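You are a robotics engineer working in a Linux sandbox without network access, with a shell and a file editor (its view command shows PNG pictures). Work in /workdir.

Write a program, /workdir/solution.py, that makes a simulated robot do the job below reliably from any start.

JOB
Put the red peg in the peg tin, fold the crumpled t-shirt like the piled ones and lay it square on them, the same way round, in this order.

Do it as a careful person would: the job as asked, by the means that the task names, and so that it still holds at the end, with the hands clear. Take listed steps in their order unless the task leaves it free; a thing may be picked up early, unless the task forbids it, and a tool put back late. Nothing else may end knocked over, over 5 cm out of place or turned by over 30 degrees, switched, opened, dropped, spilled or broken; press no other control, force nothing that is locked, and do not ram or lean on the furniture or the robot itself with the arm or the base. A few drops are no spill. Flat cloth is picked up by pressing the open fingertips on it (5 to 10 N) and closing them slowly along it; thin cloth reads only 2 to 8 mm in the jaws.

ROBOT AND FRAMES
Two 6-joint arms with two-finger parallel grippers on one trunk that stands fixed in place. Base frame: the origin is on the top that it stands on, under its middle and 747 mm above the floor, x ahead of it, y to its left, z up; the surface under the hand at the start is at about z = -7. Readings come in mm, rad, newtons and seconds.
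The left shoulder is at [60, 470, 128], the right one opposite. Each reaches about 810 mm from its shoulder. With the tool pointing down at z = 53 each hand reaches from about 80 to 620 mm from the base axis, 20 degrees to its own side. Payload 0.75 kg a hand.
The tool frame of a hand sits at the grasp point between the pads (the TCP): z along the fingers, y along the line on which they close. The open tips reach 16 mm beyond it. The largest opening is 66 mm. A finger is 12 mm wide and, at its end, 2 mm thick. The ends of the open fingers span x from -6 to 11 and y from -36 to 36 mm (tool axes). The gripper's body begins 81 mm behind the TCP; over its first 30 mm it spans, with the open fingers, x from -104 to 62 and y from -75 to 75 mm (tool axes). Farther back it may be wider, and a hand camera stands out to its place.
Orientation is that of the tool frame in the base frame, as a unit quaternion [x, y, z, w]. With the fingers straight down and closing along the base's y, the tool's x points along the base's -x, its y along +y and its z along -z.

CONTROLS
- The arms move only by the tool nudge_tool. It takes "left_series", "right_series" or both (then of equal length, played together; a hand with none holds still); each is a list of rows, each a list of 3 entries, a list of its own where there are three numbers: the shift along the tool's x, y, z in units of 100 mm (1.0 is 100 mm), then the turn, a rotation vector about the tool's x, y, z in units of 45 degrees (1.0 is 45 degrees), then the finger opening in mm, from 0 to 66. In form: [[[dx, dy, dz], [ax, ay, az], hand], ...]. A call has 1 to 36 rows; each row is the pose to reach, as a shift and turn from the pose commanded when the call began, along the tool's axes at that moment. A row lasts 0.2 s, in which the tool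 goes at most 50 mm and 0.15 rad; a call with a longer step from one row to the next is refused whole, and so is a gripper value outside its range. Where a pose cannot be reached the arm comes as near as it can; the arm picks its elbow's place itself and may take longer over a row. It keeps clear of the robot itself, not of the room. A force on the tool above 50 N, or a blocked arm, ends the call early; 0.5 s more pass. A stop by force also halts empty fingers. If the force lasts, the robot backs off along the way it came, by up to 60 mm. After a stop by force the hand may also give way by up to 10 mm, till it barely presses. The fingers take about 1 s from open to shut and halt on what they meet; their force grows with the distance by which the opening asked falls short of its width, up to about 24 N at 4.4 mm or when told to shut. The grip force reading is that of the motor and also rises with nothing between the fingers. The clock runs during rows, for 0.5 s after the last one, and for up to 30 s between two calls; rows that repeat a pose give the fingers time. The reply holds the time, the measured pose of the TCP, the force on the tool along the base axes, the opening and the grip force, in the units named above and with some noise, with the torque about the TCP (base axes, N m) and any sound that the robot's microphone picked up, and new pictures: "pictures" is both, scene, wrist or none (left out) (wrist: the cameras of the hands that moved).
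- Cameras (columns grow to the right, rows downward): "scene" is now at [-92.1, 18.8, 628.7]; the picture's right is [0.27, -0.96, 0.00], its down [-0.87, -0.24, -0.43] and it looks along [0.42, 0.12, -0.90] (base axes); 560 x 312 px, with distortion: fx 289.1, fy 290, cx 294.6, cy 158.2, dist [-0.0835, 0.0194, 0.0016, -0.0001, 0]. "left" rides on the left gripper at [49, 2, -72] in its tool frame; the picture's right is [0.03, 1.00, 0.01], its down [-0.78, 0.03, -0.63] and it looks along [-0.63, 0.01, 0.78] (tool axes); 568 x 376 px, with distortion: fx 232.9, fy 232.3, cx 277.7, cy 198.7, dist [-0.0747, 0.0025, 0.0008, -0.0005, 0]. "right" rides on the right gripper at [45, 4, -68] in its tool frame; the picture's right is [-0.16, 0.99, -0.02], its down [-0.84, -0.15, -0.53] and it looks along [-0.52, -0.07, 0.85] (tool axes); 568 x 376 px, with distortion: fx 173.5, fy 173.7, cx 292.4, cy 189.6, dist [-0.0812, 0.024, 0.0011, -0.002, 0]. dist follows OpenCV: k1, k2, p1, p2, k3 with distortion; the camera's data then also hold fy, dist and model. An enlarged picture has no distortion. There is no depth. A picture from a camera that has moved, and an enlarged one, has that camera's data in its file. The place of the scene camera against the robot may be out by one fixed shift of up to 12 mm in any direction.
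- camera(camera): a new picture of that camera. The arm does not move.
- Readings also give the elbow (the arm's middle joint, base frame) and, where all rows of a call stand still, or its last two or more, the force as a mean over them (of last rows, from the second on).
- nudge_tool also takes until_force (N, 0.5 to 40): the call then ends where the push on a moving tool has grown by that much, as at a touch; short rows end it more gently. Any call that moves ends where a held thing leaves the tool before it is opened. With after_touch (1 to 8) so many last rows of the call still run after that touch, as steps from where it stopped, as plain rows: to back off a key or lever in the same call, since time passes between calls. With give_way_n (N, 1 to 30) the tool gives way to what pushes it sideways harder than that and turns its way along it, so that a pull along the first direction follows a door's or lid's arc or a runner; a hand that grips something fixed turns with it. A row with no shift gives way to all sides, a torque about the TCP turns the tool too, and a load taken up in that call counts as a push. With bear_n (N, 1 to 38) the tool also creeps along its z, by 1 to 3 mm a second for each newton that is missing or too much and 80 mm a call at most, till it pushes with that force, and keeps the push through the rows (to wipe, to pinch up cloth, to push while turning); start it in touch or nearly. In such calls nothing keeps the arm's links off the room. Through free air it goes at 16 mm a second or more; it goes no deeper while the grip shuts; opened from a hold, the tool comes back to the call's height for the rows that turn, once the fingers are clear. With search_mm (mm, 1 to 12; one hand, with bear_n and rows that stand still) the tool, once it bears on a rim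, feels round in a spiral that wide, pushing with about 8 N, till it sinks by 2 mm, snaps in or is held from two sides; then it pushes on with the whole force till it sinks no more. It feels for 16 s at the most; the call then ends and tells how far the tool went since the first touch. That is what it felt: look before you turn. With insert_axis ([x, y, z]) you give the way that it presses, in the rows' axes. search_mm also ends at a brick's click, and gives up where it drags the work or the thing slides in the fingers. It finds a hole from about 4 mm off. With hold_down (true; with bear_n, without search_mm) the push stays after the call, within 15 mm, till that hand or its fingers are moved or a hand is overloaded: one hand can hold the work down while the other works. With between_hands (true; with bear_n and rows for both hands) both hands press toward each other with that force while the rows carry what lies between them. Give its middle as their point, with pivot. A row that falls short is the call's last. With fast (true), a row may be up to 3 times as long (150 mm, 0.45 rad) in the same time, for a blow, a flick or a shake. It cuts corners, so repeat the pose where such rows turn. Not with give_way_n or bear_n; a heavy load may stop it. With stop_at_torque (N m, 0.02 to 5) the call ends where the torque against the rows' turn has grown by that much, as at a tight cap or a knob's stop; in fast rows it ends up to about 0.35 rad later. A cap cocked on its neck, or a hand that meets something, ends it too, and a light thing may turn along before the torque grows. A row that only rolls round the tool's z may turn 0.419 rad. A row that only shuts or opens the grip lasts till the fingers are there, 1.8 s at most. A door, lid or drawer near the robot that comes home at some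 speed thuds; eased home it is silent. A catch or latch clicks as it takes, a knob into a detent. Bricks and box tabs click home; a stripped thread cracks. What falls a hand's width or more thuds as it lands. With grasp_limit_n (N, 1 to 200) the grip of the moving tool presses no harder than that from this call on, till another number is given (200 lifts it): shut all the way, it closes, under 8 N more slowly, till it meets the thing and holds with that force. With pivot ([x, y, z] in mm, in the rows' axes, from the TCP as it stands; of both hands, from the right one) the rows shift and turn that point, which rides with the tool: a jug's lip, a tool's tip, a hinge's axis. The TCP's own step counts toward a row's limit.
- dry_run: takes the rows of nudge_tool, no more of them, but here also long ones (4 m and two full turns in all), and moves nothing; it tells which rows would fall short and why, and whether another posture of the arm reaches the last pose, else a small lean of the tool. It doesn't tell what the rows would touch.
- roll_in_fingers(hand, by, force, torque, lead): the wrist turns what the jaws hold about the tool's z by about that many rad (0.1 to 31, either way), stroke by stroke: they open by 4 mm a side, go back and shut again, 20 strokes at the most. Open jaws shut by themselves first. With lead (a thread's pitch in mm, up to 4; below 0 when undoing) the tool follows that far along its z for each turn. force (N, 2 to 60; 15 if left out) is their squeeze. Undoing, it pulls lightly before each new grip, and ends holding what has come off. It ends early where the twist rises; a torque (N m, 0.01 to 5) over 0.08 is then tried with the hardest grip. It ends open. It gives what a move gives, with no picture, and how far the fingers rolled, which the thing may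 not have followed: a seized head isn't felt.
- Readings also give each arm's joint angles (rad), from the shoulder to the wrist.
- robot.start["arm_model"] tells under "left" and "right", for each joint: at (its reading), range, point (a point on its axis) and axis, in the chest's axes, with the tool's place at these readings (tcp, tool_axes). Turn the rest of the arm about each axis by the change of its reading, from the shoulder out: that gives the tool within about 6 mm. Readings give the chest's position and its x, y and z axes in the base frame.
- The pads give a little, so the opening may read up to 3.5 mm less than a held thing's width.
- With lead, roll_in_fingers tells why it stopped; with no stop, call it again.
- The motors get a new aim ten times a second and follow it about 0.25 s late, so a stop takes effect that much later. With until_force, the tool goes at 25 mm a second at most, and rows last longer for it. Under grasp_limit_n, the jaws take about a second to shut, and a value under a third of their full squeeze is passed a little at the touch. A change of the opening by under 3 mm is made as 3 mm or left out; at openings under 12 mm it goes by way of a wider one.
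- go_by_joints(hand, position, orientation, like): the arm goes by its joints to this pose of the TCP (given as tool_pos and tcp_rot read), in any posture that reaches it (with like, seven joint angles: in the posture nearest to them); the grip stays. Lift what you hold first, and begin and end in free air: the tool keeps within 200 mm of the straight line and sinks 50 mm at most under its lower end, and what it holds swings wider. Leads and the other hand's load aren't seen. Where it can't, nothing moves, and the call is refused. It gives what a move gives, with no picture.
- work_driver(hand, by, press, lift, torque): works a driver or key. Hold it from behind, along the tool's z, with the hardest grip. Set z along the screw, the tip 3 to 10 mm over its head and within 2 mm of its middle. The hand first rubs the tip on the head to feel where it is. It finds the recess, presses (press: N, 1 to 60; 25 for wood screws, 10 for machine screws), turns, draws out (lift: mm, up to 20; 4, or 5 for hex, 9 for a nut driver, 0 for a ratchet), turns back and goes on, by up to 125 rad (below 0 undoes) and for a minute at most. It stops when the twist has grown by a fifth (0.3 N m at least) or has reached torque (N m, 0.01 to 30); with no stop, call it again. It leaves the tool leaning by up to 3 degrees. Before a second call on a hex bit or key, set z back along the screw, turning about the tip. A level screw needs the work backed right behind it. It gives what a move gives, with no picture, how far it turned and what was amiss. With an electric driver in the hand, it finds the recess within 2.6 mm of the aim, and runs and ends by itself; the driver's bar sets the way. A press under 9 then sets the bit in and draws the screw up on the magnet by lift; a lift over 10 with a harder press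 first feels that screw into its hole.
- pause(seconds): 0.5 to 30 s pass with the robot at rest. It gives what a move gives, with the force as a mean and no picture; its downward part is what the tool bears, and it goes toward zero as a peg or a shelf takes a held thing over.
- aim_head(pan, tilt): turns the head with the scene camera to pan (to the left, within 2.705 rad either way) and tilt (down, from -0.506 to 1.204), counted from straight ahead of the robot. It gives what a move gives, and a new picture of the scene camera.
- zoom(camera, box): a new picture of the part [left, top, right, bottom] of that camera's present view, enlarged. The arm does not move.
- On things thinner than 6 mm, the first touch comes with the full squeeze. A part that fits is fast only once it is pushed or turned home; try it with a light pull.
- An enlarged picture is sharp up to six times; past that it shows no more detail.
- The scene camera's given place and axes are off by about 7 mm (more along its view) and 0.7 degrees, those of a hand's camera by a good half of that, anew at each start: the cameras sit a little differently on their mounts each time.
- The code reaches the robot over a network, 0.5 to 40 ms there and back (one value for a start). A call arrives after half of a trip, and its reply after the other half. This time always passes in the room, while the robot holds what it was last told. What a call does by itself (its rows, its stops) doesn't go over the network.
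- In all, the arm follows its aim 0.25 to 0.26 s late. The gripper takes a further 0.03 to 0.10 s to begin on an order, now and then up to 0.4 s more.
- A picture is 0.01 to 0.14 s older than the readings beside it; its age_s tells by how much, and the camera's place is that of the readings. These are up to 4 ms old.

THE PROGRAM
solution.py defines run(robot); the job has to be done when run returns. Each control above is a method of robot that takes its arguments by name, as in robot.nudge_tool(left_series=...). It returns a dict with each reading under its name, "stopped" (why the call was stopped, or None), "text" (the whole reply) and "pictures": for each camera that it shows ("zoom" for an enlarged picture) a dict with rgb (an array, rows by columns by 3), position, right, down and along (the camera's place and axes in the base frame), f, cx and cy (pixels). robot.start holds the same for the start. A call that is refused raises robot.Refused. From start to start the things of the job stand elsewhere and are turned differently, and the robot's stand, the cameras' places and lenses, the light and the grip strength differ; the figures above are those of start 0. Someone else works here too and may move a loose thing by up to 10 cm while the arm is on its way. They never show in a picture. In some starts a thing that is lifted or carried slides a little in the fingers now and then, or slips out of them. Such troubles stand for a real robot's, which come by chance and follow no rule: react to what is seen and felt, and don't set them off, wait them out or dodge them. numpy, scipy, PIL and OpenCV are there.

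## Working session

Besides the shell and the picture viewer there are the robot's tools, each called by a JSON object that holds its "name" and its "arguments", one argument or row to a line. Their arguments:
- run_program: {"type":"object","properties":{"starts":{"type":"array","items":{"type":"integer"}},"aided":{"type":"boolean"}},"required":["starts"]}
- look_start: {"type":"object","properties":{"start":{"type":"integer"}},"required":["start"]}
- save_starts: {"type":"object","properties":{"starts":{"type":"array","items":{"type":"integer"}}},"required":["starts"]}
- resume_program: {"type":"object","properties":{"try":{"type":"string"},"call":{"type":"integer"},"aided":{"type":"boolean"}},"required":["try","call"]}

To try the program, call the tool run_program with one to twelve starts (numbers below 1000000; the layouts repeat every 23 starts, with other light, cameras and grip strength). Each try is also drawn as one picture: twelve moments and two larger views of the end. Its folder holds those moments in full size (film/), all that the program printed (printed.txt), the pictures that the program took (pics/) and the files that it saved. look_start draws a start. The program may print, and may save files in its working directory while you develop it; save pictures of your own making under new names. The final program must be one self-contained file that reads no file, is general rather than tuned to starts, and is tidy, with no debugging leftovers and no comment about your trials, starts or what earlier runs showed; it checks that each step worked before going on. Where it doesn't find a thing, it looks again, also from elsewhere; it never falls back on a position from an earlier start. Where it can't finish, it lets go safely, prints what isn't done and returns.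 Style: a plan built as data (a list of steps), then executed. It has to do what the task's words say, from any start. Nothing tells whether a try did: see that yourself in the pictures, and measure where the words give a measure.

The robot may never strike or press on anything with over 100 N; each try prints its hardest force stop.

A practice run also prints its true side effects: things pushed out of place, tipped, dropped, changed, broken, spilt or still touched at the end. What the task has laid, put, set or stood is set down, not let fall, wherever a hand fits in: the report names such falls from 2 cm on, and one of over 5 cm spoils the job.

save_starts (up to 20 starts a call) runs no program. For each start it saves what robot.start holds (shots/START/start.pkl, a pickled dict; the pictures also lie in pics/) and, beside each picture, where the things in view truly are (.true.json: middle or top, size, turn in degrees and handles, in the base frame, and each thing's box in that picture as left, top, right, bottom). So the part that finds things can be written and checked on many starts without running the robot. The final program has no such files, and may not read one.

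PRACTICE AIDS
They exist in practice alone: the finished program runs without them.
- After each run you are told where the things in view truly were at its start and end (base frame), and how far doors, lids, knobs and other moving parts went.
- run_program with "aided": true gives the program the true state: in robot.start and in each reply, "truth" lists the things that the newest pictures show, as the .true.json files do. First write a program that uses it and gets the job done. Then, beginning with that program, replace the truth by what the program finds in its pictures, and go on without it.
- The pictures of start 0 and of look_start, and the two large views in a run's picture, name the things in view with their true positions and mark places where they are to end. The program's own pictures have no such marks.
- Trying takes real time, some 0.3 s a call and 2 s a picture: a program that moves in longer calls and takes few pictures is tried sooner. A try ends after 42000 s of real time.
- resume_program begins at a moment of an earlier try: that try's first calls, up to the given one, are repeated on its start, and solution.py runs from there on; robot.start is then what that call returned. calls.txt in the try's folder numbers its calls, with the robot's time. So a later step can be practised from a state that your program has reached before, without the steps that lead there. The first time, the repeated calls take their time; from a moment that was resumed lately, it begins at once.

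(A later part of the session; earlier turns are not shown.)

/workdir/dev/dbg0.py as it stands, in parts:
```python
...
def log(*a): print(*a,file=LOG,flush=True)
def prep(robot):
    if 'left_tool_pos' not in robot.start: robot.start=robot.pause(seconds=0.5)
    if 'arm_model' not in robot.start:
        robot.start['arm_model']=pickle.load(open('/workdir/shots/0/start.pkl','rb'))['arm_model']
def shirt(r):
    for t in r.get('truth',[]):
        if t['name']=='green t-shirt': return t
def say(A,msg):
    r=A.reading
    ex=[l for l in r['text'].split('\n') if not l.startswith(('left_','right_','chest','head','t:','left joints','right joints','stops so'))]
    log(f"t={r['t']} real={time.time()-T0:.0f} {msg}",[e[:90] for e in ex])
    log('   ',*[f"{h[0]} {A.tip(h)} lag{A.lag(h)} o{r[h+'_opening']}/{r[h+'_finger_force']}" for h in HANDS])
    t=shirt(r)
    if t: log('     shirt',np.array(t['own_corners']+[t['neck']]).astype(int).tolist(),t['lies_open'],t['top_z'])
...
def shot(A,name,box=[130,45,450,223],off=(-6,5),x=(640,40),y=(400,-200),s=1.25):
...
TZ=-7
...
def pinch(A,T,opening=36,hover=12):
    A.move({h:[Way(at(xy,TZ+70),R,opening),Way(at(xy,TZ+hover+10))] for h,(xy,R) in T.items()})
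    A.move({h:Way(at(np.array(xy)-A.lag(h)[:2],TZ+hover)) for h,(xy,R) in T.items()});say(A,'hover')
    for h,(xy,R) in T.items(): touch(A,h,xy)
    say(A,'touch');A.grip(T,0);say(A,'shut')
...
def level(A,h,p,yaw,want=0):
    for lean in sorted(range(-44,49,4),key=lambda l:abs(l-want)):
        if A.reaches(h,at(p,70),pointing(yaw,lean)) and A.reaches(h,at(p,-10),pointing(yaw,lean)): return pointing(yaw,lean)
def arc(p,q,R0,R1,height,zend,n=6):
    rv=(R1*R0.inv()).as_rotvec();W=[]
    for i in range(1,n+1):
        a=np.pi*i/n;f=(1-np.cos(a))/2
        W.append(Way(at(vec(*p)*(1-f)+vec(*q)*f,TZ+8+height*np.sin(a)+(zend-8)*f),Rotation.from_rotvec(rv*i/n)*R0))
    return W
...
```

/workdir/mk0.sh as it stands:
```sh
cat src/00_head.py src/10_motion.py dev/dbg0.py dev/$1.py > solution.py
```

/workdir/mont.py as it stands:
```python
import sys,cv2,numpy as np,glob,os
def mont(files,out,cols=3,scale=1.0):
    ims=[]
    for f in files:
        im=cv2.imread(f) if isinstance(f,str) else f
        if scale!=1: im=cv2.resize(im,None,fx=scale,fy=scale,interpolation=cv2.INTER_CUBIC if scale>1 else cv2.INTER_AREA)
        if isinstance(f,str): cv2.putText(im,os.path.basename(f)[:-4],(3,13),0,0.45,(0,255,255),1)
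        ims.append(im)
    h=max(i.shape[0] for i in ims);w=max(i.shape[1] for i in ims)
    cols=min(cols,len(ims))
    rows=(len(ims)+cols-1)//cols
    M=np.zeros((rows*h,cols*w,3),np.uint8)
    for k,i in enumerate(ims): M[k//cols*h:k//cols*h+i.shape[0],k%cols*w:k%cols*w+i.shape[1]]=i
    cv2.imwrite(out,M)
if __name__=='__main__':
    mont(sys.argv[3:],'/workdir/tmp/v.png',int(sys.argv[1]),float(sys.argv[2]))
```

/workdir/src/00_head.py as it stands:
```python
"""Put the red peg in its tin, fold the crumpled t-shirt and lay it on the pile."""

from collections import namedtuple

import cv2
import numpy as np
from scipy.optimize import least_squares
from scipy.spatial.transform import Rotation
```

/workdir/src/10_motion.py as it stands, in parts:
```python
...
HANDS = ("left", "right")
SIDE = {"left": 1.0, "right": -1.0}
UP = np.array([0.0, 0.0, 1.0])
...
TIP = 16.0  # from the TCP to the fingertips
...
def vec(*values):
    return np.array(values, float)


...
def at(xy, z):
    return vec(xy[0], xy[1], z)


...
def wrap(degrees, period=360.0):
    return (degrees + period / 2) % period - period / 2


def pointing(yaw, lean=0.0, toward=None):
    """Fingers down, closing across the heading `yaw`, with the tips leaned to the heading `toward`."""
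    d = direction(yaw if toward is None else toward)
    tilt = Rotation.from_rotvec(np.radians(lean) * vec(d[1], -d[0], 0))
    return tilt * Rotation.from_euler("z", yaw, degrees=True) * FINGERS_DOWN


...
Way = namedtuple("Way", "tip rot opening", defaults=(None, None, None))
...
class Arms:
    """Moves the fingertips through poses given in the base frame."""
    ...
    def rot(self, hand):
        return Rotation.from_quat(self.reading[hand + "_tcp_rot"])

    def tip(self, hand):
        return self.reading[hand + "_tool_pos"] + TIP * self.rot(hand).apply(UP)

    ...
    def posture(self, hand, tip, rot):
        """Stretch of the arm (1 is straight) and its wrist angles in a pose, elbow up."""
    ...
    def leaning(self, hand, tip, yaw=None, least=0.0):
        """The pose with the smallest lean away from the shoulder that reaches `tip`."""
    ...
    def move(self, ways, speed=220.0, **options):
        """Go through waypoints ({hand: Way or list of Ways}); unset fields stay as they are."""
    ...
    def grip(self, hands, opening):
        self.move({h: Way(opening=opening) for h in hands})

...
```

```bash
cd /workdir && cat runs/031*/log.txt; python3 mont.py 3 1 runs/031*/top*.png runs/031*/pics/*t.png
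```

```text
t=73.2 real=13 hover []
    l [232.3 306.    7.3] lag[1.5 1.4 2.3] o30.0/0.1 r [230.8 -70.1   5.6] lag[-4.1 -1.7  0.6] o30.5/0.1
     shirt [[576, 270, -5], [572, -29, 1], [271, -65, -6], [243, 279, -6], [152, 127, -5]] 0.92 22.0
t=76.3 real=34 touch ['stopped in row 5 (right hand): the force on the tool changed by as much as was asked; the ']
    l [234.1 304.2  -4.3] lag[ 3.4 -0.4 -0. ] o30.2/0.5 r [232.5 -65.4  -3.1] lag[-2.9  2.9 -0.1] o30.5/0.5
     shirt [[576, 270, -5], [572, -29, 1], [271, -67, -6], [246, 272, -6], [152, 127, -5]] 0.91 19.0
t=77.4 real=43 shut []
    l [234.4 304.   -4. ] lag[ 3.7 -0.6  0.3] o2.2/24.2 r [232.  -67.1  -3.2] lag[-3.4  1.2 -0.2] o1.9/23.7
     shirt [[576, 270, -5], [571, -29, 1], [268, -72, -6], [247, 279, -6], [157, 129, -1]] 0.91 19.0
t=78.3 real=50 up []
    l [233.9 303.6  53.3] lag[ 1.9  3.6 -6.7] o2.2/24.2 r [228.2 -65.9  49.4] lag[ -3.8  -5.9 -10.6] o1.9/23.9
     shirt [[574, 273, -5], [571, -27, 3], [238, -76, 30], [246, 302, 17], [165, 129, -5]] 0.9 59.0
t=79.5 real=59 down []
    l [236.9 303.1   7.4] lag[ 4.9 -2.9 -0.6] o2.2/23.6 r [225.1 -66.1   3.6] lag[-6.9 -0.1 -4.4] o1.9/23.7
     shirt [[573, 273, -5], [570, -27, 3], [236, -84, -6], [260, 302, -5], [160, 128, -5]] 0.91 19.0
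t=83.3 real=69 park []
    l [275.7 536.1 245.5] lag[-4.3 -3.9 -4.5] o20.2/0.1 r [ 295.  -421.   245.6] lag[-5.  -1.  -4.4] o19.7/0.1
     shirt [[573, 273, -5], [570, -27, 3], [236, -88, -5], [260, 301, -4], [159, 127, -5]] 0.92 22.0
```

View /workdir/tmp/v.png

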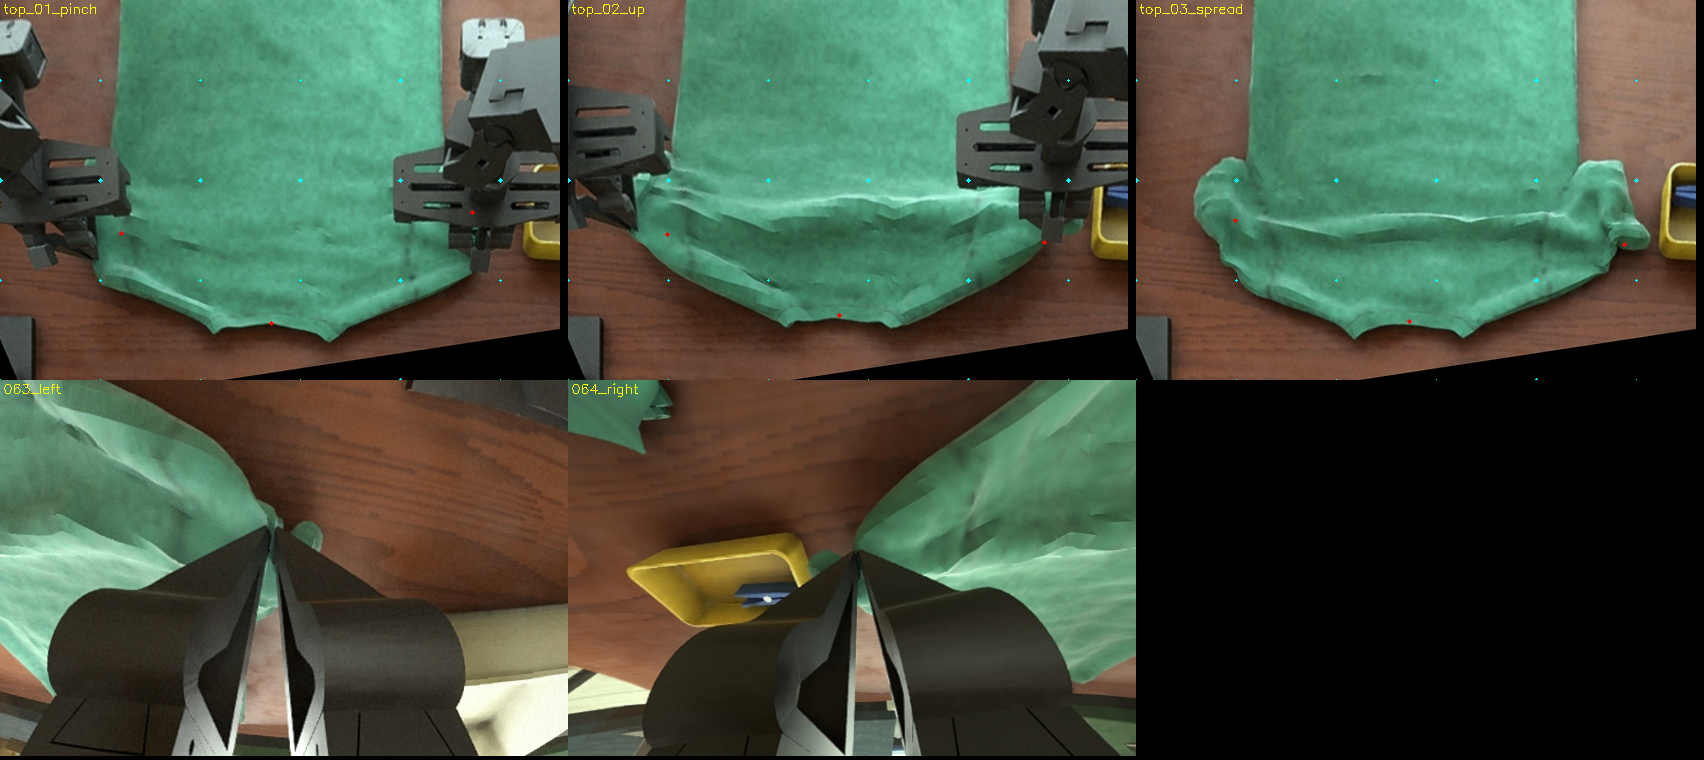

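```bash
cd /workdir && cat >> dev/dbg0.py <<'EOF'
def travel(A,h,way,flipped=False):
    p=A.posture(h,way.tip,way.rot);w=vec(p.roll,p.bend,p.spin)
    if flipped: w=vec(wrap(p.roll+np.pi,2*np.pi),-p.bend,wrap(p.spin+np.pi,2*np.pi))
    like=list(A.reading[h+'_joint angles'][:4])+(w*[-SIDE[h],1,-SIDE[h]]).tolist()
    A.reading=A.robot.go_by_joints(hand=h,position=(way.tip-TIP*way.rot.apply(UP)).tolist(),orientation=way.rot.as_quat().tolist(),like=like)
    A.aim[h]=Way(way.tip,way.rot,A.aim[h].opening);log('like',np.round(like,2).tolist(),A.reading[h+'_joint angles']);say(A,'travel')
EOF
cat > dev/e10.py <<'EOF'
def run(robot):
    prep(robot);A=Arms(robot);cy=122
    kw=dict(box=[165,55,415,235],x=(620,80),y=(340,-100),s=1)
    def fold(h,p,q,op=30,height=0.85):
        R0=level(A,h,p,0,0);R1=A.leaning(h,at(q,40),yaw=0).rot
        pinch(A,{h:(p,R0)},opening=op)
        A.move({h:arc(p,q,R0,R1,height*abs(p[1]-q[1])/2,14)});say(A,'folded')
        A.grip([h],20)
        A.move({h:[Way(A.aim[h].tip+vec(0,-SIDE[h]*18,10)),Way(A.aim[h].tip+vec(0,-SIDE[h]*10,70)),A.leaning(h,(330,cy+SIDE[h]*330,150))]})
    fold('left',(245,cy+190),(247,cy-2),36)
    fold('right',(245,cy-196),(247,cy+6),36);shot(A,'sleeves',**kw)
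    c=shirt(A.reading)['own_corners'][0]
    fold('left',(c[0]-6,c[1]-5),(560,cy+34))
    c=shirt(A.reading)['own_corners'][1]
    fold('right',(c[0]-6,c[1]+5),(560,cy-34));shot(A,'strip',**kw)
EOF
sh mk0.sh e10
```

```text
(no output)
```

{"name": "resume_program", "arguments": {
  "try": "016_start0",
  "call": 38,
  "aided": true
}}

```text
start 0: the program crashed; ended at 113 s after 28 calls; force stops 0; side effects: none; picture: runs/032_start0/film.png
truly, at the start (base frame, mm): red peg middle [97.0, -36.0, 1.0], turned 22.0 degrees; peg tin top [259.0, -184.0, -3.0], turned -94.0 degrees; green t-shirt middle [123.0, 217.0, 18.0], its own corners (two of the hem, then the upper outer ends) [[137.0, 205.0, -6.0], [124.0, 270.0, -6.0], [116.0, 312.0, -2.0], [160.0, 126.0, -6.0]], the middle of its top edge [161.0, 325.0, -6.0], 24% lying open; blue peg middle [279.0, -161.0, 5.0], turned -94.0 degrees; peg tin middle [259.0, -184.0, 10.0], turned -94.0 degrees; washing basket middle [462.0, 547.0, 30.0], turned 11.0 degrees; folded green t-shirt middle [36.0, -235.0, 24.0], turned -93.0 degrees; folded green t-shirt middle [47.0, -231.0, 3.0], turned -95.0 degrees
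truly, at the end (base frame, mm): red peg middle [97.0, -36.0, 1.0], turned 22.0 degrees; peg tin top [259.0, -184.0, -3.0], turned -94.0 degrees; green t-shirt middle [346.0, 124.0, 1.0], its own corners (two of the hem, then the upper outer ends) [[568.0, 160.0, 12.0], [554.0, 21.0, 12.0], [271.0, 118.0, 17.0], [253.0, 161.0, 12.0]], the middle of its top edge [151.0, 133.0, -5.0], 53% lying open; washing basket middle [462.0, 547.0, 30.0], turned 11.0 degrees; blue peg middle [279.0, -161.0, 5.0], turned -94.0 degrees; peg tin middle [259.0, -184.0, 10.0], turned -94.0 degrees
Traceback (most recent call last):
  File "solution.py", line 297, in run
    fold('right',(c[0]-6,c[1]+5),(560,cy-34));shot(A,'strip',**kw)
    ~~~~^^^^^^^^^^^^^^^^^^^^^^^^^^^^^^^^^^^^^
  File "solution.py", line 289, in fold
    A.move({h:arc(p,q,R0,R1,height*abs(p[1]-q[1])/2,14)});say(A,'folded')
              ~~~^^^^^^^^^^^^^^^^^^^^^^^^^^^^^^^^^^^^^^
  File "solution.py", line 224, in arc
    rv=(R1*R0.inv()).as_rotvec();W=[]
           ^^^^^^
AttributeError: 'NoneType' object has no attribute 'inv'
```

```bash
cd /workdir && tail -2 runs/032*/calls.txt; grep -A2 -E 'shut|folded' runs/032*/log.txt; python3 mont.py 3 1 runs/032*/top*.png
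```

```text
65 112.2 s nudge_tool
66 113.3 s nudge_tool
t=75.4 real=31 shut []
    l [247.7 310.7  -4.1] lag[ 4.  -0.8  0.2] o2.4/23.9 r [ 307.5 -419.4  252.4] lag[-1.4 -0.2 -0.4] o30.5/0.0
     shirt [[576, 271, -5], [568, -29, 2], [269, -65, -6], [245, 287, -6], [154, 135, -5]] 0.91 26.0
t=78.1 real=46 folded []
    l [253.5 126.5   5.9] lag[ 6.5  6.5 -1.1] o2.4/23.4 r [ 307.5 -419.5  252.4] lag[-1.4 -0.3 -0.4] o30.5/0.0
     shirt [[550, 271, -5], [568, -28, 3], [269, -65, -6], [250, 152, 11], [153, 134, -5]] 0.74 25.0
--
t=88.3 real=83 shut []
    l [326.9 452.3 146.7] lag[-3.1  0.3 -3.3] o20.4/0.1 r [247.  -72.6  -1.8] lag[ 1.8 -0.6  0.1] o2.9/23.9
     shirt [[550, 271, -5], [568, -28, 3], [270, -78, -6], [252, 154, 12], [152, 129, -5]] 0.74 24.0
t=91.2 real=105 folded []
    l [326.9 452.4 146.7] lag[-3.1  0.4 -3.3] o20.4/0.0 r [251.1 126.8  13.1] lag[ 4.1 -1.2  6.1] o2.9/23.8
     shirt [[550, 267, -5], [554, 21, 11], [269, 120, 8], [253, 155, 10], [152, 129, -5]] 0.55 39.0
--
t=100.9 real=145 shut []
    l [545.5 262.1  -5.7] lag[ 1.3 -0.5  1. ] o2.2/23.9 r [ 330.9 -207.2  145.5] lag[ 0.9  0.8 -4.5] o19.9/0.2
     shirt [[549, 262, -5], [554, 22, 11], [272, 118, 18], [254, 161, 12], [151, 133, -5]] 0.56 34.0
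t=102.6 real=156 folded []
    l [563.1 158.9  14.6] lag[3.1 2.9 7.6] o2.2/24.5 r [ 330.9 -207.2  145.5] lag[ 0.9  0.8 -4.5] o19.9/0.0
     shirt [[567, 159, 16], [554, 21, 12], [271, 118, 17], [253, 161, 12], [151, 133, -5]] 0.52 34.0
--
t=113.3 real=170 shut []
    l [331.5 450.8 147.7] lag[ 1.5 -1.2 -2.3] o20.2/0.1 r [471.7 -57.1  78.3] lag[-0.8  1.  -0.9] o0.0/18.9
     shirt [[568, 160, 12], [554, 21, 12], [271, 118, 17], [253, 161, 12], [151, 133, -5]] 0.53 34.0
```

View /workdir/tmp/v.png

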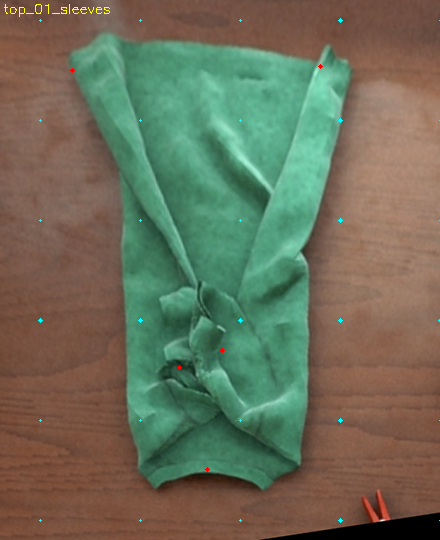

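```bash
cd /workdir && tail -14 runs/017*/solution.py; python3 mont.py 4 1 runs/017*/top*.png
```

```text
    return W
def run(robot):
    prep(robot);A=Arms(robot);cy=121
    def fold(h,x,d,x2,name):
        s=SIDE[h];p=(x,cy+s*d);q=(x2,cy+s*(2*94-d+6))
        R0=level(A,h,p,-s*90,16);R1=level(A,h,q,-s*90,-24)
        if R0 is None or R1 is None: R0=level(A,h,p,-s*60,16);R1=level(A,h,q,-s*60,-24)
        pinch(A,{h:(p,R0)},opening=40)
        A.move({h:arc(p,q,R0,R1,0.7*(d-94),12)});say(A,'folded')
        A.grip([h],36);park(A,[h]);shot(A,name)
    fold('left',240,187,245,'Lsleeve')
    fold('right',562,147,550,'Rhem')
    fold('left',562,147,562,'Lhem')
    fold('right',245,192,245,'Rsleeve')
```

View /workdir/tmp/v.png

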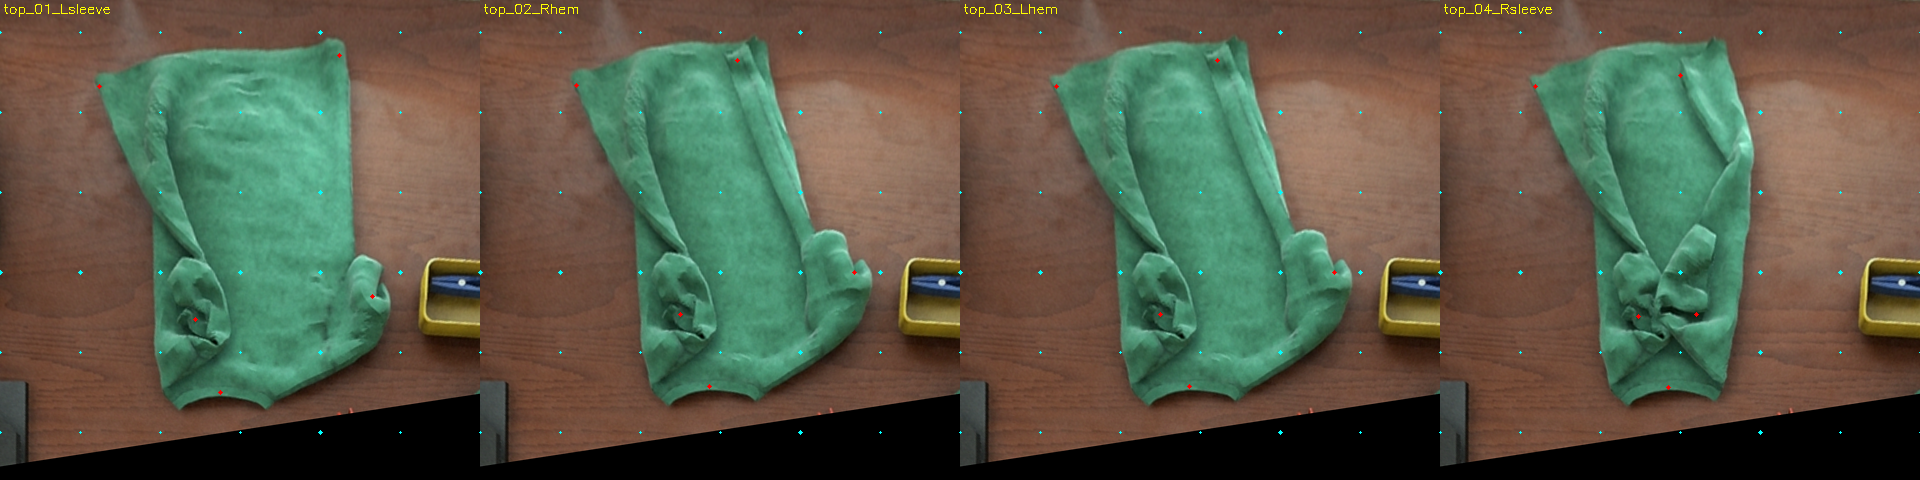

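```bash
cd /workdir && sed -n 33,39p runs/016*/calls.txt; tail -7 runs/016*/log.txt; cat > dev/e10.py <<'EOF'
def run(robot):
    prep(robot);A=Arms(robot);cy=122
    for h in HANDS: A.aim[h]=A.aim[h]._replace(opening=0)
    kw=dict(box=[165,55,415,235],x=(620,80),y=(340,-100),s=1)
    def over(h,p,q,R0,height=0.85):
        R1=A.leaning(h,at(q,40),yaw=0).rot
        A.move({h:arc(p,q,R0,R1,height*abs(p[1]-q[1])/2,10)});say(A,'folded')
        A.grip([h],20)
        A.move({h:[Way(A.aim[h].tip+vec(0,-SIDE[h]*18,10)),Way(A.aim[h].tip+vec(-20,0,70)),A.leaning(h,(330,cy+SIDE[h]*330,150))]})
    for h in HANDS[::-1]:
        p=A.aim[h].tip[:2];over(h,p,(p[0]-4,cy+SIDE[h]*38),A.aim[h].rot)
    shot(A,'hems',**kw)
    for h,p,q in (('left',(255,cy+188),(238,cy+4)),('right',(265,cy-190),(245,cy-2))):
        R0=level(A,h,p,0,0);pinch(A,{h:(p,R0)},opening=36);over(h,p,q,R0,0.95)
    shot(A,'strip',**kw)
EOF
sh mk0.sh e10
```

```text
33 56.9 s nudge_tool
34 60.8 s nudge_tool
35 60.8 s camera
36 64.9 s nudge_tool
37 66.0 s nudge_tool
38 69.6 s nudge_tool
39 69.6 s zoom
     shirt [[103, 258, 466], [119, -5, 466], [102, -38, 125], [76, 294, 135], [55, 125, 69]] 0.2 480.0
t=64.9 real=167 laid []
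    l [569.  247.5   4.6] lag[ 4.  -2.5  1.6] o3.1/24.4 r [569.3 -10.8  10.4] lag[ 4.3 -0.7  7.4] o3.4/23.7
     shirt [[574, 248, 7], [569, -8, 14], [269, -65, -6], [242, 279, -6], [152, 127, -5]] 0.9 27.0
t=69.6 real=179 park []
    l [283.2 544.1 245.1] lag[ 3.2  4.1 -4.9] o30.0/0.0 r [ 308.7 -419.3  252.7] lag[8.7 0.7 2.7] o30.5/0.1
     shirt [[576, 270, -5], [572, -29, 1], [270, -65, -6], [243, 279, -6], [152, 127, -5]] 0.91 27.0
```

{"name": "resume_program", "arguments": {
  "try": "016_start0",
  "call": 36,
  "aided": true
}}

```text
start 0: the program ran to its end; ended at 101 s after 22 calls; force stops 0; side effects: none; picture: runs/033_start0/film.png
truly, at the start (base frame, mm): red peg middle [97.0, -36.0, 1.0], turned 22.0 degrees; peg tin top [259.0, -184.0, -3.0], turned -94.0 degrees; green t-shirt middle [123.0, 217.0, 18.0], its own corners (two of the hem, then the upper outer ends) [[137.0, 205.0, -6.0], [124.0, 270.0, -6.0], [116.0, 312.0, -2.0], [160.0, 126.0, -6.0]], the middle of its top edge [161.0, 325.0, -6.0], 24% lying open; blue peg middle [279.0, -161.0, 5.0], turned -94.0 degrees; peg tin middle [259.0, -184.0, 10.0], turned -94.0 degrees; washing basket middle [462.0, 547.0, 30.0], turned 11.0 degrees; folded green t-shirt middle [36.0, -235.0, 24.0], turned -93.0 degrees; folded green t-shirt middle [47.0, -231.0, 3.0], turned -95.0 degrees
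truly, at the end (base frame, mm): red peg middle [97.0, -36.0, 1.0], turned 22.0 degrees; peg tin top [259.0, -184.0, -3.0], turned -94.0 degrees; green t-shirt middle [356.0, 128.0, 1.0], its own corners (two of the hem, then the upper outer ends) [[555.0, 147.0, 11.0], [545.0, 129.0, 8.0], [279.0, 116.0, 12.0], [269.0, 169.0, 10.0]], the middle of its top edge [162.0, 130.0, -5.0], 52% lying open; blue peg middle [279.0, -161.0, 5.0], turned -94.0 degrees; peg tin middle [259.0, -184.0, 10.0], turned -94.0 degrees; washing basket middle [462.0, 547.0, 30.0], turned 11.0 degrees; folded green t-shirt middle [36.0, -235.0, 24.0], turned -93.0 degrees; folded green t-shirt middle [47.0, -231.0, 3.0], turned -95.0 degrees
```

```bash
cd /workdir && grep zoom runs/033*/calls.txt|tail -2; grep -A2 -E 'shut|folded' runs/033*/log.txt; python3 mont.py 3 1 runs/033*/top*.png
```

```text
43 76.6 s zoom
58 101.1 s zoom
t=66.6 real=184 folded []
    l [569.9 247.5   4.2] lag[ 1.  -0.4 -0.4] o3.1/24.0 r [574.8  82.2   9.2] lag[ 9.2 -1.8  6.2] o3.4/23.6
     shirt [[575, 248, 7], [568, 88, 11], [298, -62, -6], [244, 279, -6], [157, 121, -5]] 0.78 28.0
t=72.8 real=219 folded []
    l [571.6 163.9   9.9] lag[6.6 3.9 6.9] o3.1/23.8 r [ 334.4 -208.2  143.3] lag[ 4.4 -0.2 -6.7] o20.4/0.0
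     shirt [[576, 165, 13], [561, 94, 18], [297, -62, -6], [263, 277, -5], [163, 128, -5]] 0.7 31.0
--
t=82.1 real=258 shut []
    l [256.9 308.5  -4.2] lag[9.1 0.6 0.1] o2.2/23.7 r [ 334.4 -208.3  143.3] lag[ 4.4 -0.3 -6.7] o20.4/0.0
     shirt [[555, 149, 9], [560, 94, 18], [293, -63, -6], [273, 281, -6], [167, 136, -4]] 0.71 27.0
t=85.1 real=275 folded []
    l [247.9 133.5   4.8] lag[9.9 7.5 1.8] o2.2/24.3 r [ 334.4 -208.3  143.3] lag[ 4.4 -0.3 -6.7] o20.4/0.1
     shirt [[554, 147, 11], [560, 94, 18], [293, -63, -6], [266, 163, 10], [162, 131, -5]] 0.6 31.0
--
t=94.3 real=311 shut []
    l [331.7 453.6 146.2] lag[ 1.7  1.6 -3.8] o20.2/0.0 r [268.3 -66.5  -2.7] lag[12.2  3.6 -0.9] o2.4/23.6
     shirt [[554, 147, 11], [560, 83, 8], [286, -68, -6], [268, 164, 10], [162, 130, -5]] 0.62 31.0
t=97.2 real=332 folded []
    l [331.7 453.6 146.2] lag[ 1.7  1.6 -3.8] o20.2/0.1 r [263.4 122.1   9.8] lag[18.4  2.1  6.8] o2.2/24.1
     shirt [[555, 147, 11], [545, 129, 8], [279, 121, 6], [269, 165, 10], [162, 130, -5]] 0.51 31.0
```

View /workdir/tmp/v.png

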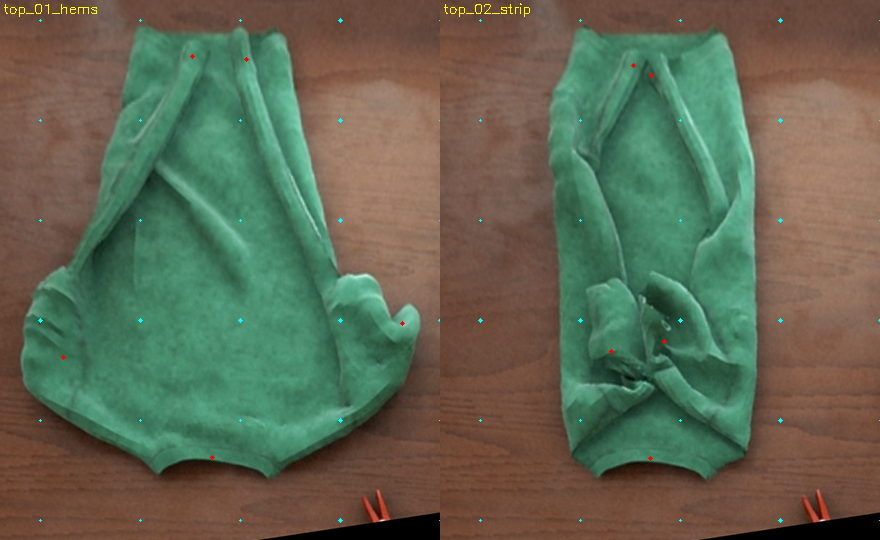

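```bash
cd /workdir && cat > dev/e10.py <<'EOF'
def run(robot):
    prep(robot);A=Arms(robot);cy=120
    for h in HANDS: A.aim[h]=Way(vec(565,120+SIDE[h]*130,3),A.leaning(h,(565,120+SIDE[h]*130,3),yaw=0).rot,0)
    kw=dict(box=[165,55,415,235],x=(620,80),y=(340,-100),s=1)
    def over(h,p,q,R0,height=0.85):
        R1=A.leaning(h,at(q,40),yaw=0).rot
        A.move({h:arc(p,q,R0,R1,height*abs(p[1]-q[1])/2,10)});say(A,'folded')
        A.grip([h],20)
        A.move({h:[Way(A.aim[h].tip+vec(0,-SIDE[h]*12,10)),Way(A.aim[h].tip+vec(-20,0,70)),A.leaning(h,(330,cy+SIDE[h]*330,150))]})
    for h in HANDS[::-1]:
        p=A.aim[h].tip[:2];over(h,p,(p[0]-8,cy+SIDE[h]*54),A.aim[h].rot)
    shot(A,'hems',**kw)
    T={'left':((255,cy+190),(222,cy+4)),'right':((260,cy-188),(222,cy-2))}
    pinch(A,{h:(p,pointing(0)) for h,(p,q) in T.items()},opening=36)
    for h,(p,q) in T.items(): over(h,A.aim[h].tip[:2],q,pointing(0),0.95)
    shot(A,'strip',**kw)
EOF
sh mk0.sh e10
```

```text
(no output)
```

{"name": "resume_program", "arguments": {
  "try": "016_start0",
  "call": 36,
  "aided": true
}}

```text
start 0: the program ran to its end; ended at 98 s after 19 calls; force stops 0; side effects: none; picture: runs/034_start0/film.png
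truly, at the start (base frame, mm): red peg middle [97.0, -36.0, 1.0], turned 22.0 degrees; peg tin top [259.0, -184.0, -3.0], turned -94.0 degrees; green t-shirt middle [123.0, 217.0, 18.0], its own corners (two of the hem, then the upper outer ends) [[137.0, 205.0, -6.0], [124.0, 270.0, -6.0], [116.0, 312.0, -2.0], [160.0, 126.0, -6.0]], the middle of its top edge [161.0, 325.0, -6.0], 24% lying open; blue peg middle [279.0, -161.0, 5.0], turned -94.0 degrees; peg tin middle [259.0, -184.0, 10.0], turned -94.0 degrees; washing basket middle [462.0, 547.0, 30.0], turned 11.0 degrees; folded green t-shirt middle [36.0, -235.0, 24.0], turned -93.0 degrees; folded green t-shirt middle [47.0, -231.0, 3.0], turned -95.0 degrees
truly, at the end (base frame, mm): red peg middle [97.0, -36.0, 1.0], turned 22.0 degrees; peg tin top [259.0, -184.0, -3.0], turned -94.0 degrees; green t-shirt middle [341.0, 122.0, 4.0], its own corners (two of the hem, then the upper outer ends) [[546.0, 140.0, 9.0], [521.0, 99.0, 10.0], [237.0, 93.0, 8.0], [225.0, 161.0, 9.0]], the middle of its top edge [156.0, 124.0, -5.0], 45% lying open; blue peg middle [279.0, -161.0, 5.0], turned -94.0 degrees; peg tin middle [259.0, -184.0, 10.0], turned -94.0 degrees; washing basket middle [462.0, 547.0, 30.0], turned 11.0 degrees; folded green t-shirt middle [36.0, -235.0, 24.0], turned -93.0 degrees; folded green t-shirt middle [47.0, -231.0, 3.0], turned -95.0 degrees
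```

```bash
cd /workdir && grep zoom runs/034*/calls.txt|tail -2; grep -A2 -E 'shut|folded' runs/034*/log.txt; python3 mont.py 3 1 runs/034*/top*.png
```

```text
43 77.0 s zoom
55 98.4 s zoom
t=66.7 real=40 folded []
    l [569.8 247.4   4.2] lag[ 4.8 -2.6  1.2] o3.1/24.0 r [570.4  63.4  14.8] lag[13.4 -2.6 11.8] o3.4/23.6
     shirt [[575, 248, 6], [566, 68, 17], [280, -65, -6], [244, 279, -6], [155, 124, -5]] 0.8 33.0
t=73.2 real=82 folded []
    l [567.6 175.   13.2] lag[10.6  1.  10.2] o3.1/24.5 r [ 336.9 -208.6  151.7] lag[6.9 1.4 1.7] o20.4/0.1
     shirt [[572, 176, 16], [543, 106, 9], [280, -65, -6], [255, 278, -6], [158, 127, -5]] 0.75 34.0
--
t=84.6 real=148 shut []
    l [258.  307.1  -4.1] lag[14.2 -1.5 -0. ] o2.4/24.6 r [264.4 -64.3  -2.1] lag[16.   5.7 -0.8] o4.8/24.9
     shirt [[555, 162, 10], [534, 103, 10], [283, -65, -4], [258, 284, -6], [163, 132, -4]] 0.77 21.0
t=87.5 real=179 folded []
    l [236.2 128.9   5.2] lag[14.2  4.9  2.2] o2.4/23.6 r [264.4 -64.3  -2.1] lag[16.   5.7 -0.8] o4.8/24.1
     shirt [[551, 149, 8], [533, 104, 10], [283, -65, -4], [223, 154, 7], [156, 123, -5]] 0.62 33.0
t=94.5 real=251 folded []
    l [335.4 452.1 146.3] lag[ 5.4  2.1 -3.7] o20.4/0.0 r [242.2 121.9   9.6] lag[20.2  3.9  6.6] o4.8/24.3
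     shirt [[546, 140, 8], [520, 100, 10], [259, 119, 5], [227, 159, 9], [156, 124, -5]] 0.44 33.0
```

View /workdir/tmp/v.png

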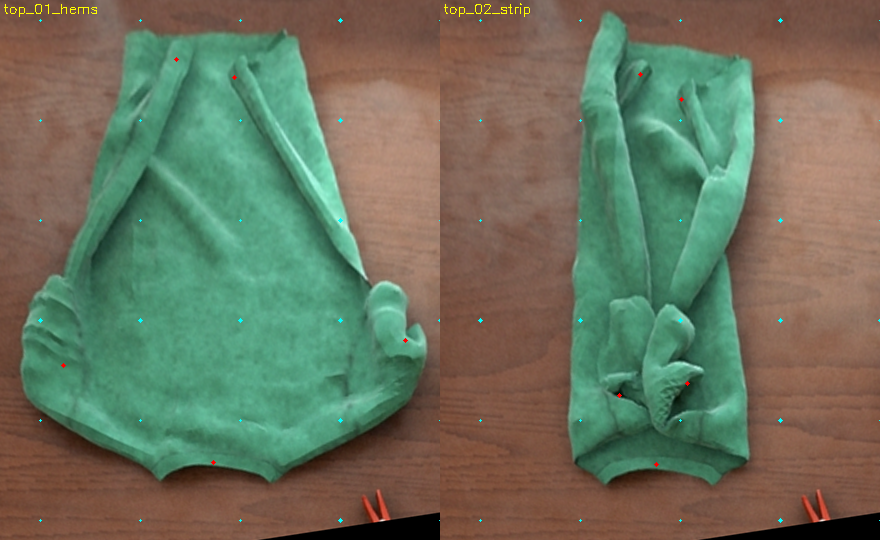

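```bash
cd /workdir
cat > dev/e10.py <<'EOF'
def run(robot):
    prep(robot);A=Arms(robot);cy=120
    for h in HANDS: A.aim[h]=A.aim[h]._replace(opening=0)
    kw=dict(box=[165,55,435,235],x=(620,80),y=(340,-160),s=1)
    A.grip(['left'],20)
    A.move({'left':[Way(A.aim['left'].tip+vec(0,15,10)),Way(A.aim['left'].tip+vec(-20,15,70))]})
    pinch(A,{'left':((250,cy-188),pointing(0))},opening=36);shot(A,'pinch',**kw)
    def nat(h,p): return A.leaning(h,p,yaw=0)
    xs={'left':250,'right':A.aim['right'].tip[0]};m={'left':188,'right':130};c2=60
    A.move({h:[nat(h,(xs[h],cy-m[h]+5,45)),nat(h,(xs[h],c2-m[h]+14,55))] for h in HANDS});say(A,'dragged');shot(A,'drag',**kw)
    def over(xs,m,s,yaw,a0=2):
        W={}
        for h in HANDS:
            r=m[h]-90
            W[h]=[A.leaning(h,(xs[h],c2+s*(90+r*np.cos(a)),TZ+12+0.92*r*np.sin(a)),yaw=yaw[h]) for a in np.linspace(0,np.pi,8)[a0:]]
        A.move(W);say(A,'folded');A.grip(HANDS,20)
        A.move({h:[Way(A.aim[h].tip+vec(0,-s*12,10)),A.leaning(h,A.aim[h].tip+vec(0,-s*12,80),yaw=yaw[h])] for h in HANDS})
        A.move({h:A.leaning(h,(330,cy+SIDE[h]*330,150)) for h in HANDS})
    over(xs,m,-1,{'left':0,'right':0},3);shot(A,'right',**kw)
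    t=shirt(A.reading);c=t['own_corners'][0];c2=(c[1]-150+t['neck'][1]-5)/2
    P={'left':(c[0]-6,c[1]-5),'right':(t['neck'][0]+98,t['neck'][1]-5+185)}
    pinch(A,{'left':(P['left'],level(A,'left',P['left'],0)),'right':(P['right'],A.leaning('right',at(P['right'],60)).rot)},opening=32);shot(A,'pinch',**kw)
    over({h:P[h][0] for h in HANDS},{'left':145,'right':185},1,{'left':0,'right':None},1);shot(A,'strip',**kw)
EOF
sh mk0.sh e10
```

```text
(no output)
```

{"name": "resume_program", "arguments": {
  "try": "016_start0",
  "call": 36,
  "aided": true
}}

```text
start 0: the program ran to its end; ended at 103 s after 27 calls; force stops 0; side effects: none; picture: runs/035_start0/film.png
truly, at the start (base frame, mm): red peg middle [97.0, -36.0, 1.0], turned 22.0 degrees; peg tin top [259.0, -184.0, -3.0], turned -94.0 degrees; green t-shirt middle [123.0, 217.0, 18.0], its own corners (two of the hem, then the upper outer ends) [[137.0, 205.0, -6.0], [124.0, 270.0, -6.0], [116.0, 312.0, -2.0], [160.0, 126.0, -6.0]], the middle of its top edge [161.0, 325.0, -6.0], 24% lying open; blue peg middle [279.0, -161.0, 5.0], turned -94.0 degrees; peg tin middle [259.0, -184.0, 10.0], turned -94.0 degrees; washing basket middle [462.0, 547.0, 30.0], turned 11.0 degrees; folded green t-shirt middle [36.0, -235.0, 24.0], turned -93.0 degrees; folded green t-shirt middle [47.0, -231.0, 3.0], turned -95.0 degrees
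truly, at the end (base frame, mm): red peg middle [97.0, -36.0, 1.0], turned 22.0 degrees; peg tin top [259.0, -184.0, -3.0], turned -94.0 degrees; green t-shirt middle [358.0, 59.0, 4.0], its own corners (two of the hem, then the upper outer ends) [[578.0, 113.0, 14.0], [579.0, 60.0, 13.0], [269.0, 45.0, 1.0], [257.0, 46.0, 15.0]], the middle of its top edge [161.0, 72.0, -5.0], 39% lying open; blue peg middle [279.0, -161.0, 5.0], turned -94.0 degrees; peg tin middle [259.0, -184.0, 10.0], turned -94.0 degrees; washing basket middle [462.0, 547.0, 30.0], turned 11.0 degrees; folded green t-shirt middle [36.0, -235.0, 24.0], turned -93.0 degrees; folded green t-shirt middle [47.0, -231.0, 3.0], turned -95.0 degrees
```

```bash
cd /workdir && grep zoom runs/035*/calls.txt|tail -3; grep -A2 -E 'shut|folded|drag' runs/035*/log.txt; python3 mont.py 5 0.8 runs/035*/top*.png
```

```text
50 81.1 s zoom
58 95.9 s zoom
63 103.3 s zoom
t=73.6 real=91 shut []
    l [254.4 -66.8  -3.9] lag[ 9.8  3.6 -1.1] o4.6/24.3 r [570.1 -10.2  10.3] lag[ 0.5  0.5 -0.1] o3.4/23.7
     shirt [[575, 269, -5], [570, -8, 14], [274, -75, -6], [243, 279, -6], [153, 121, -5]] 0.91 26.0
t=74.9 real=104 dragged []
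    l [ 261.5 -108.9   43. ] lag[ 11.5   5.1 -12. ] o4.3/23.9 r [568.7 -53.3  45.8] lag[-1.   2.7 -9.2] o3.4/24.4
     shirt [[577, 222, -5], [570, -52, 50], [278, -120, 45], [250, 251, -6], [158, 67, -5]] 0.9 65.0
t=76.7 real=120 folded []
    l [257.7  67.1   9.3] lag[ 7.7 -0.9  4.3] o4.3/23.5 r [570.4   8.8  11. ] lag[ 0.8 -1.2  6. ] o3.4/24.1
     shirt [[577, 221, -5], [569, 12, 14], [271, 53, 9], [251, 251, -6], [157, 68, -5]] 0.71 30.0
--
t=95.9 real=256 shut []
    l [572.1 212.7  -5.4] lag[10.1  1.3  0.7] o2.9/23.7 r [259.4 247.1   6.1] lag[ 9.  -2.9 -0.8] o7.2/9.0
     shirt [[579, 213, 0], [577, 60, 12], [270, 59, 22], [250, 247, -6], [158, 71, -4]] 0.69 36.0
t=98.6 real=289 folded []
    l [580.8 109.3  11.2] lag[9.8 7.3 6.2] o2.9/23.8 r [262.   64.3  17.2] lag[ 7.   2.3 12.2] o7.0/8.0
     shirt [[587, 111, 18], [579, 62, 12], [269, 46, -1], [260, 56, 13], [161, 73, -5]] 0.39 43.0
```

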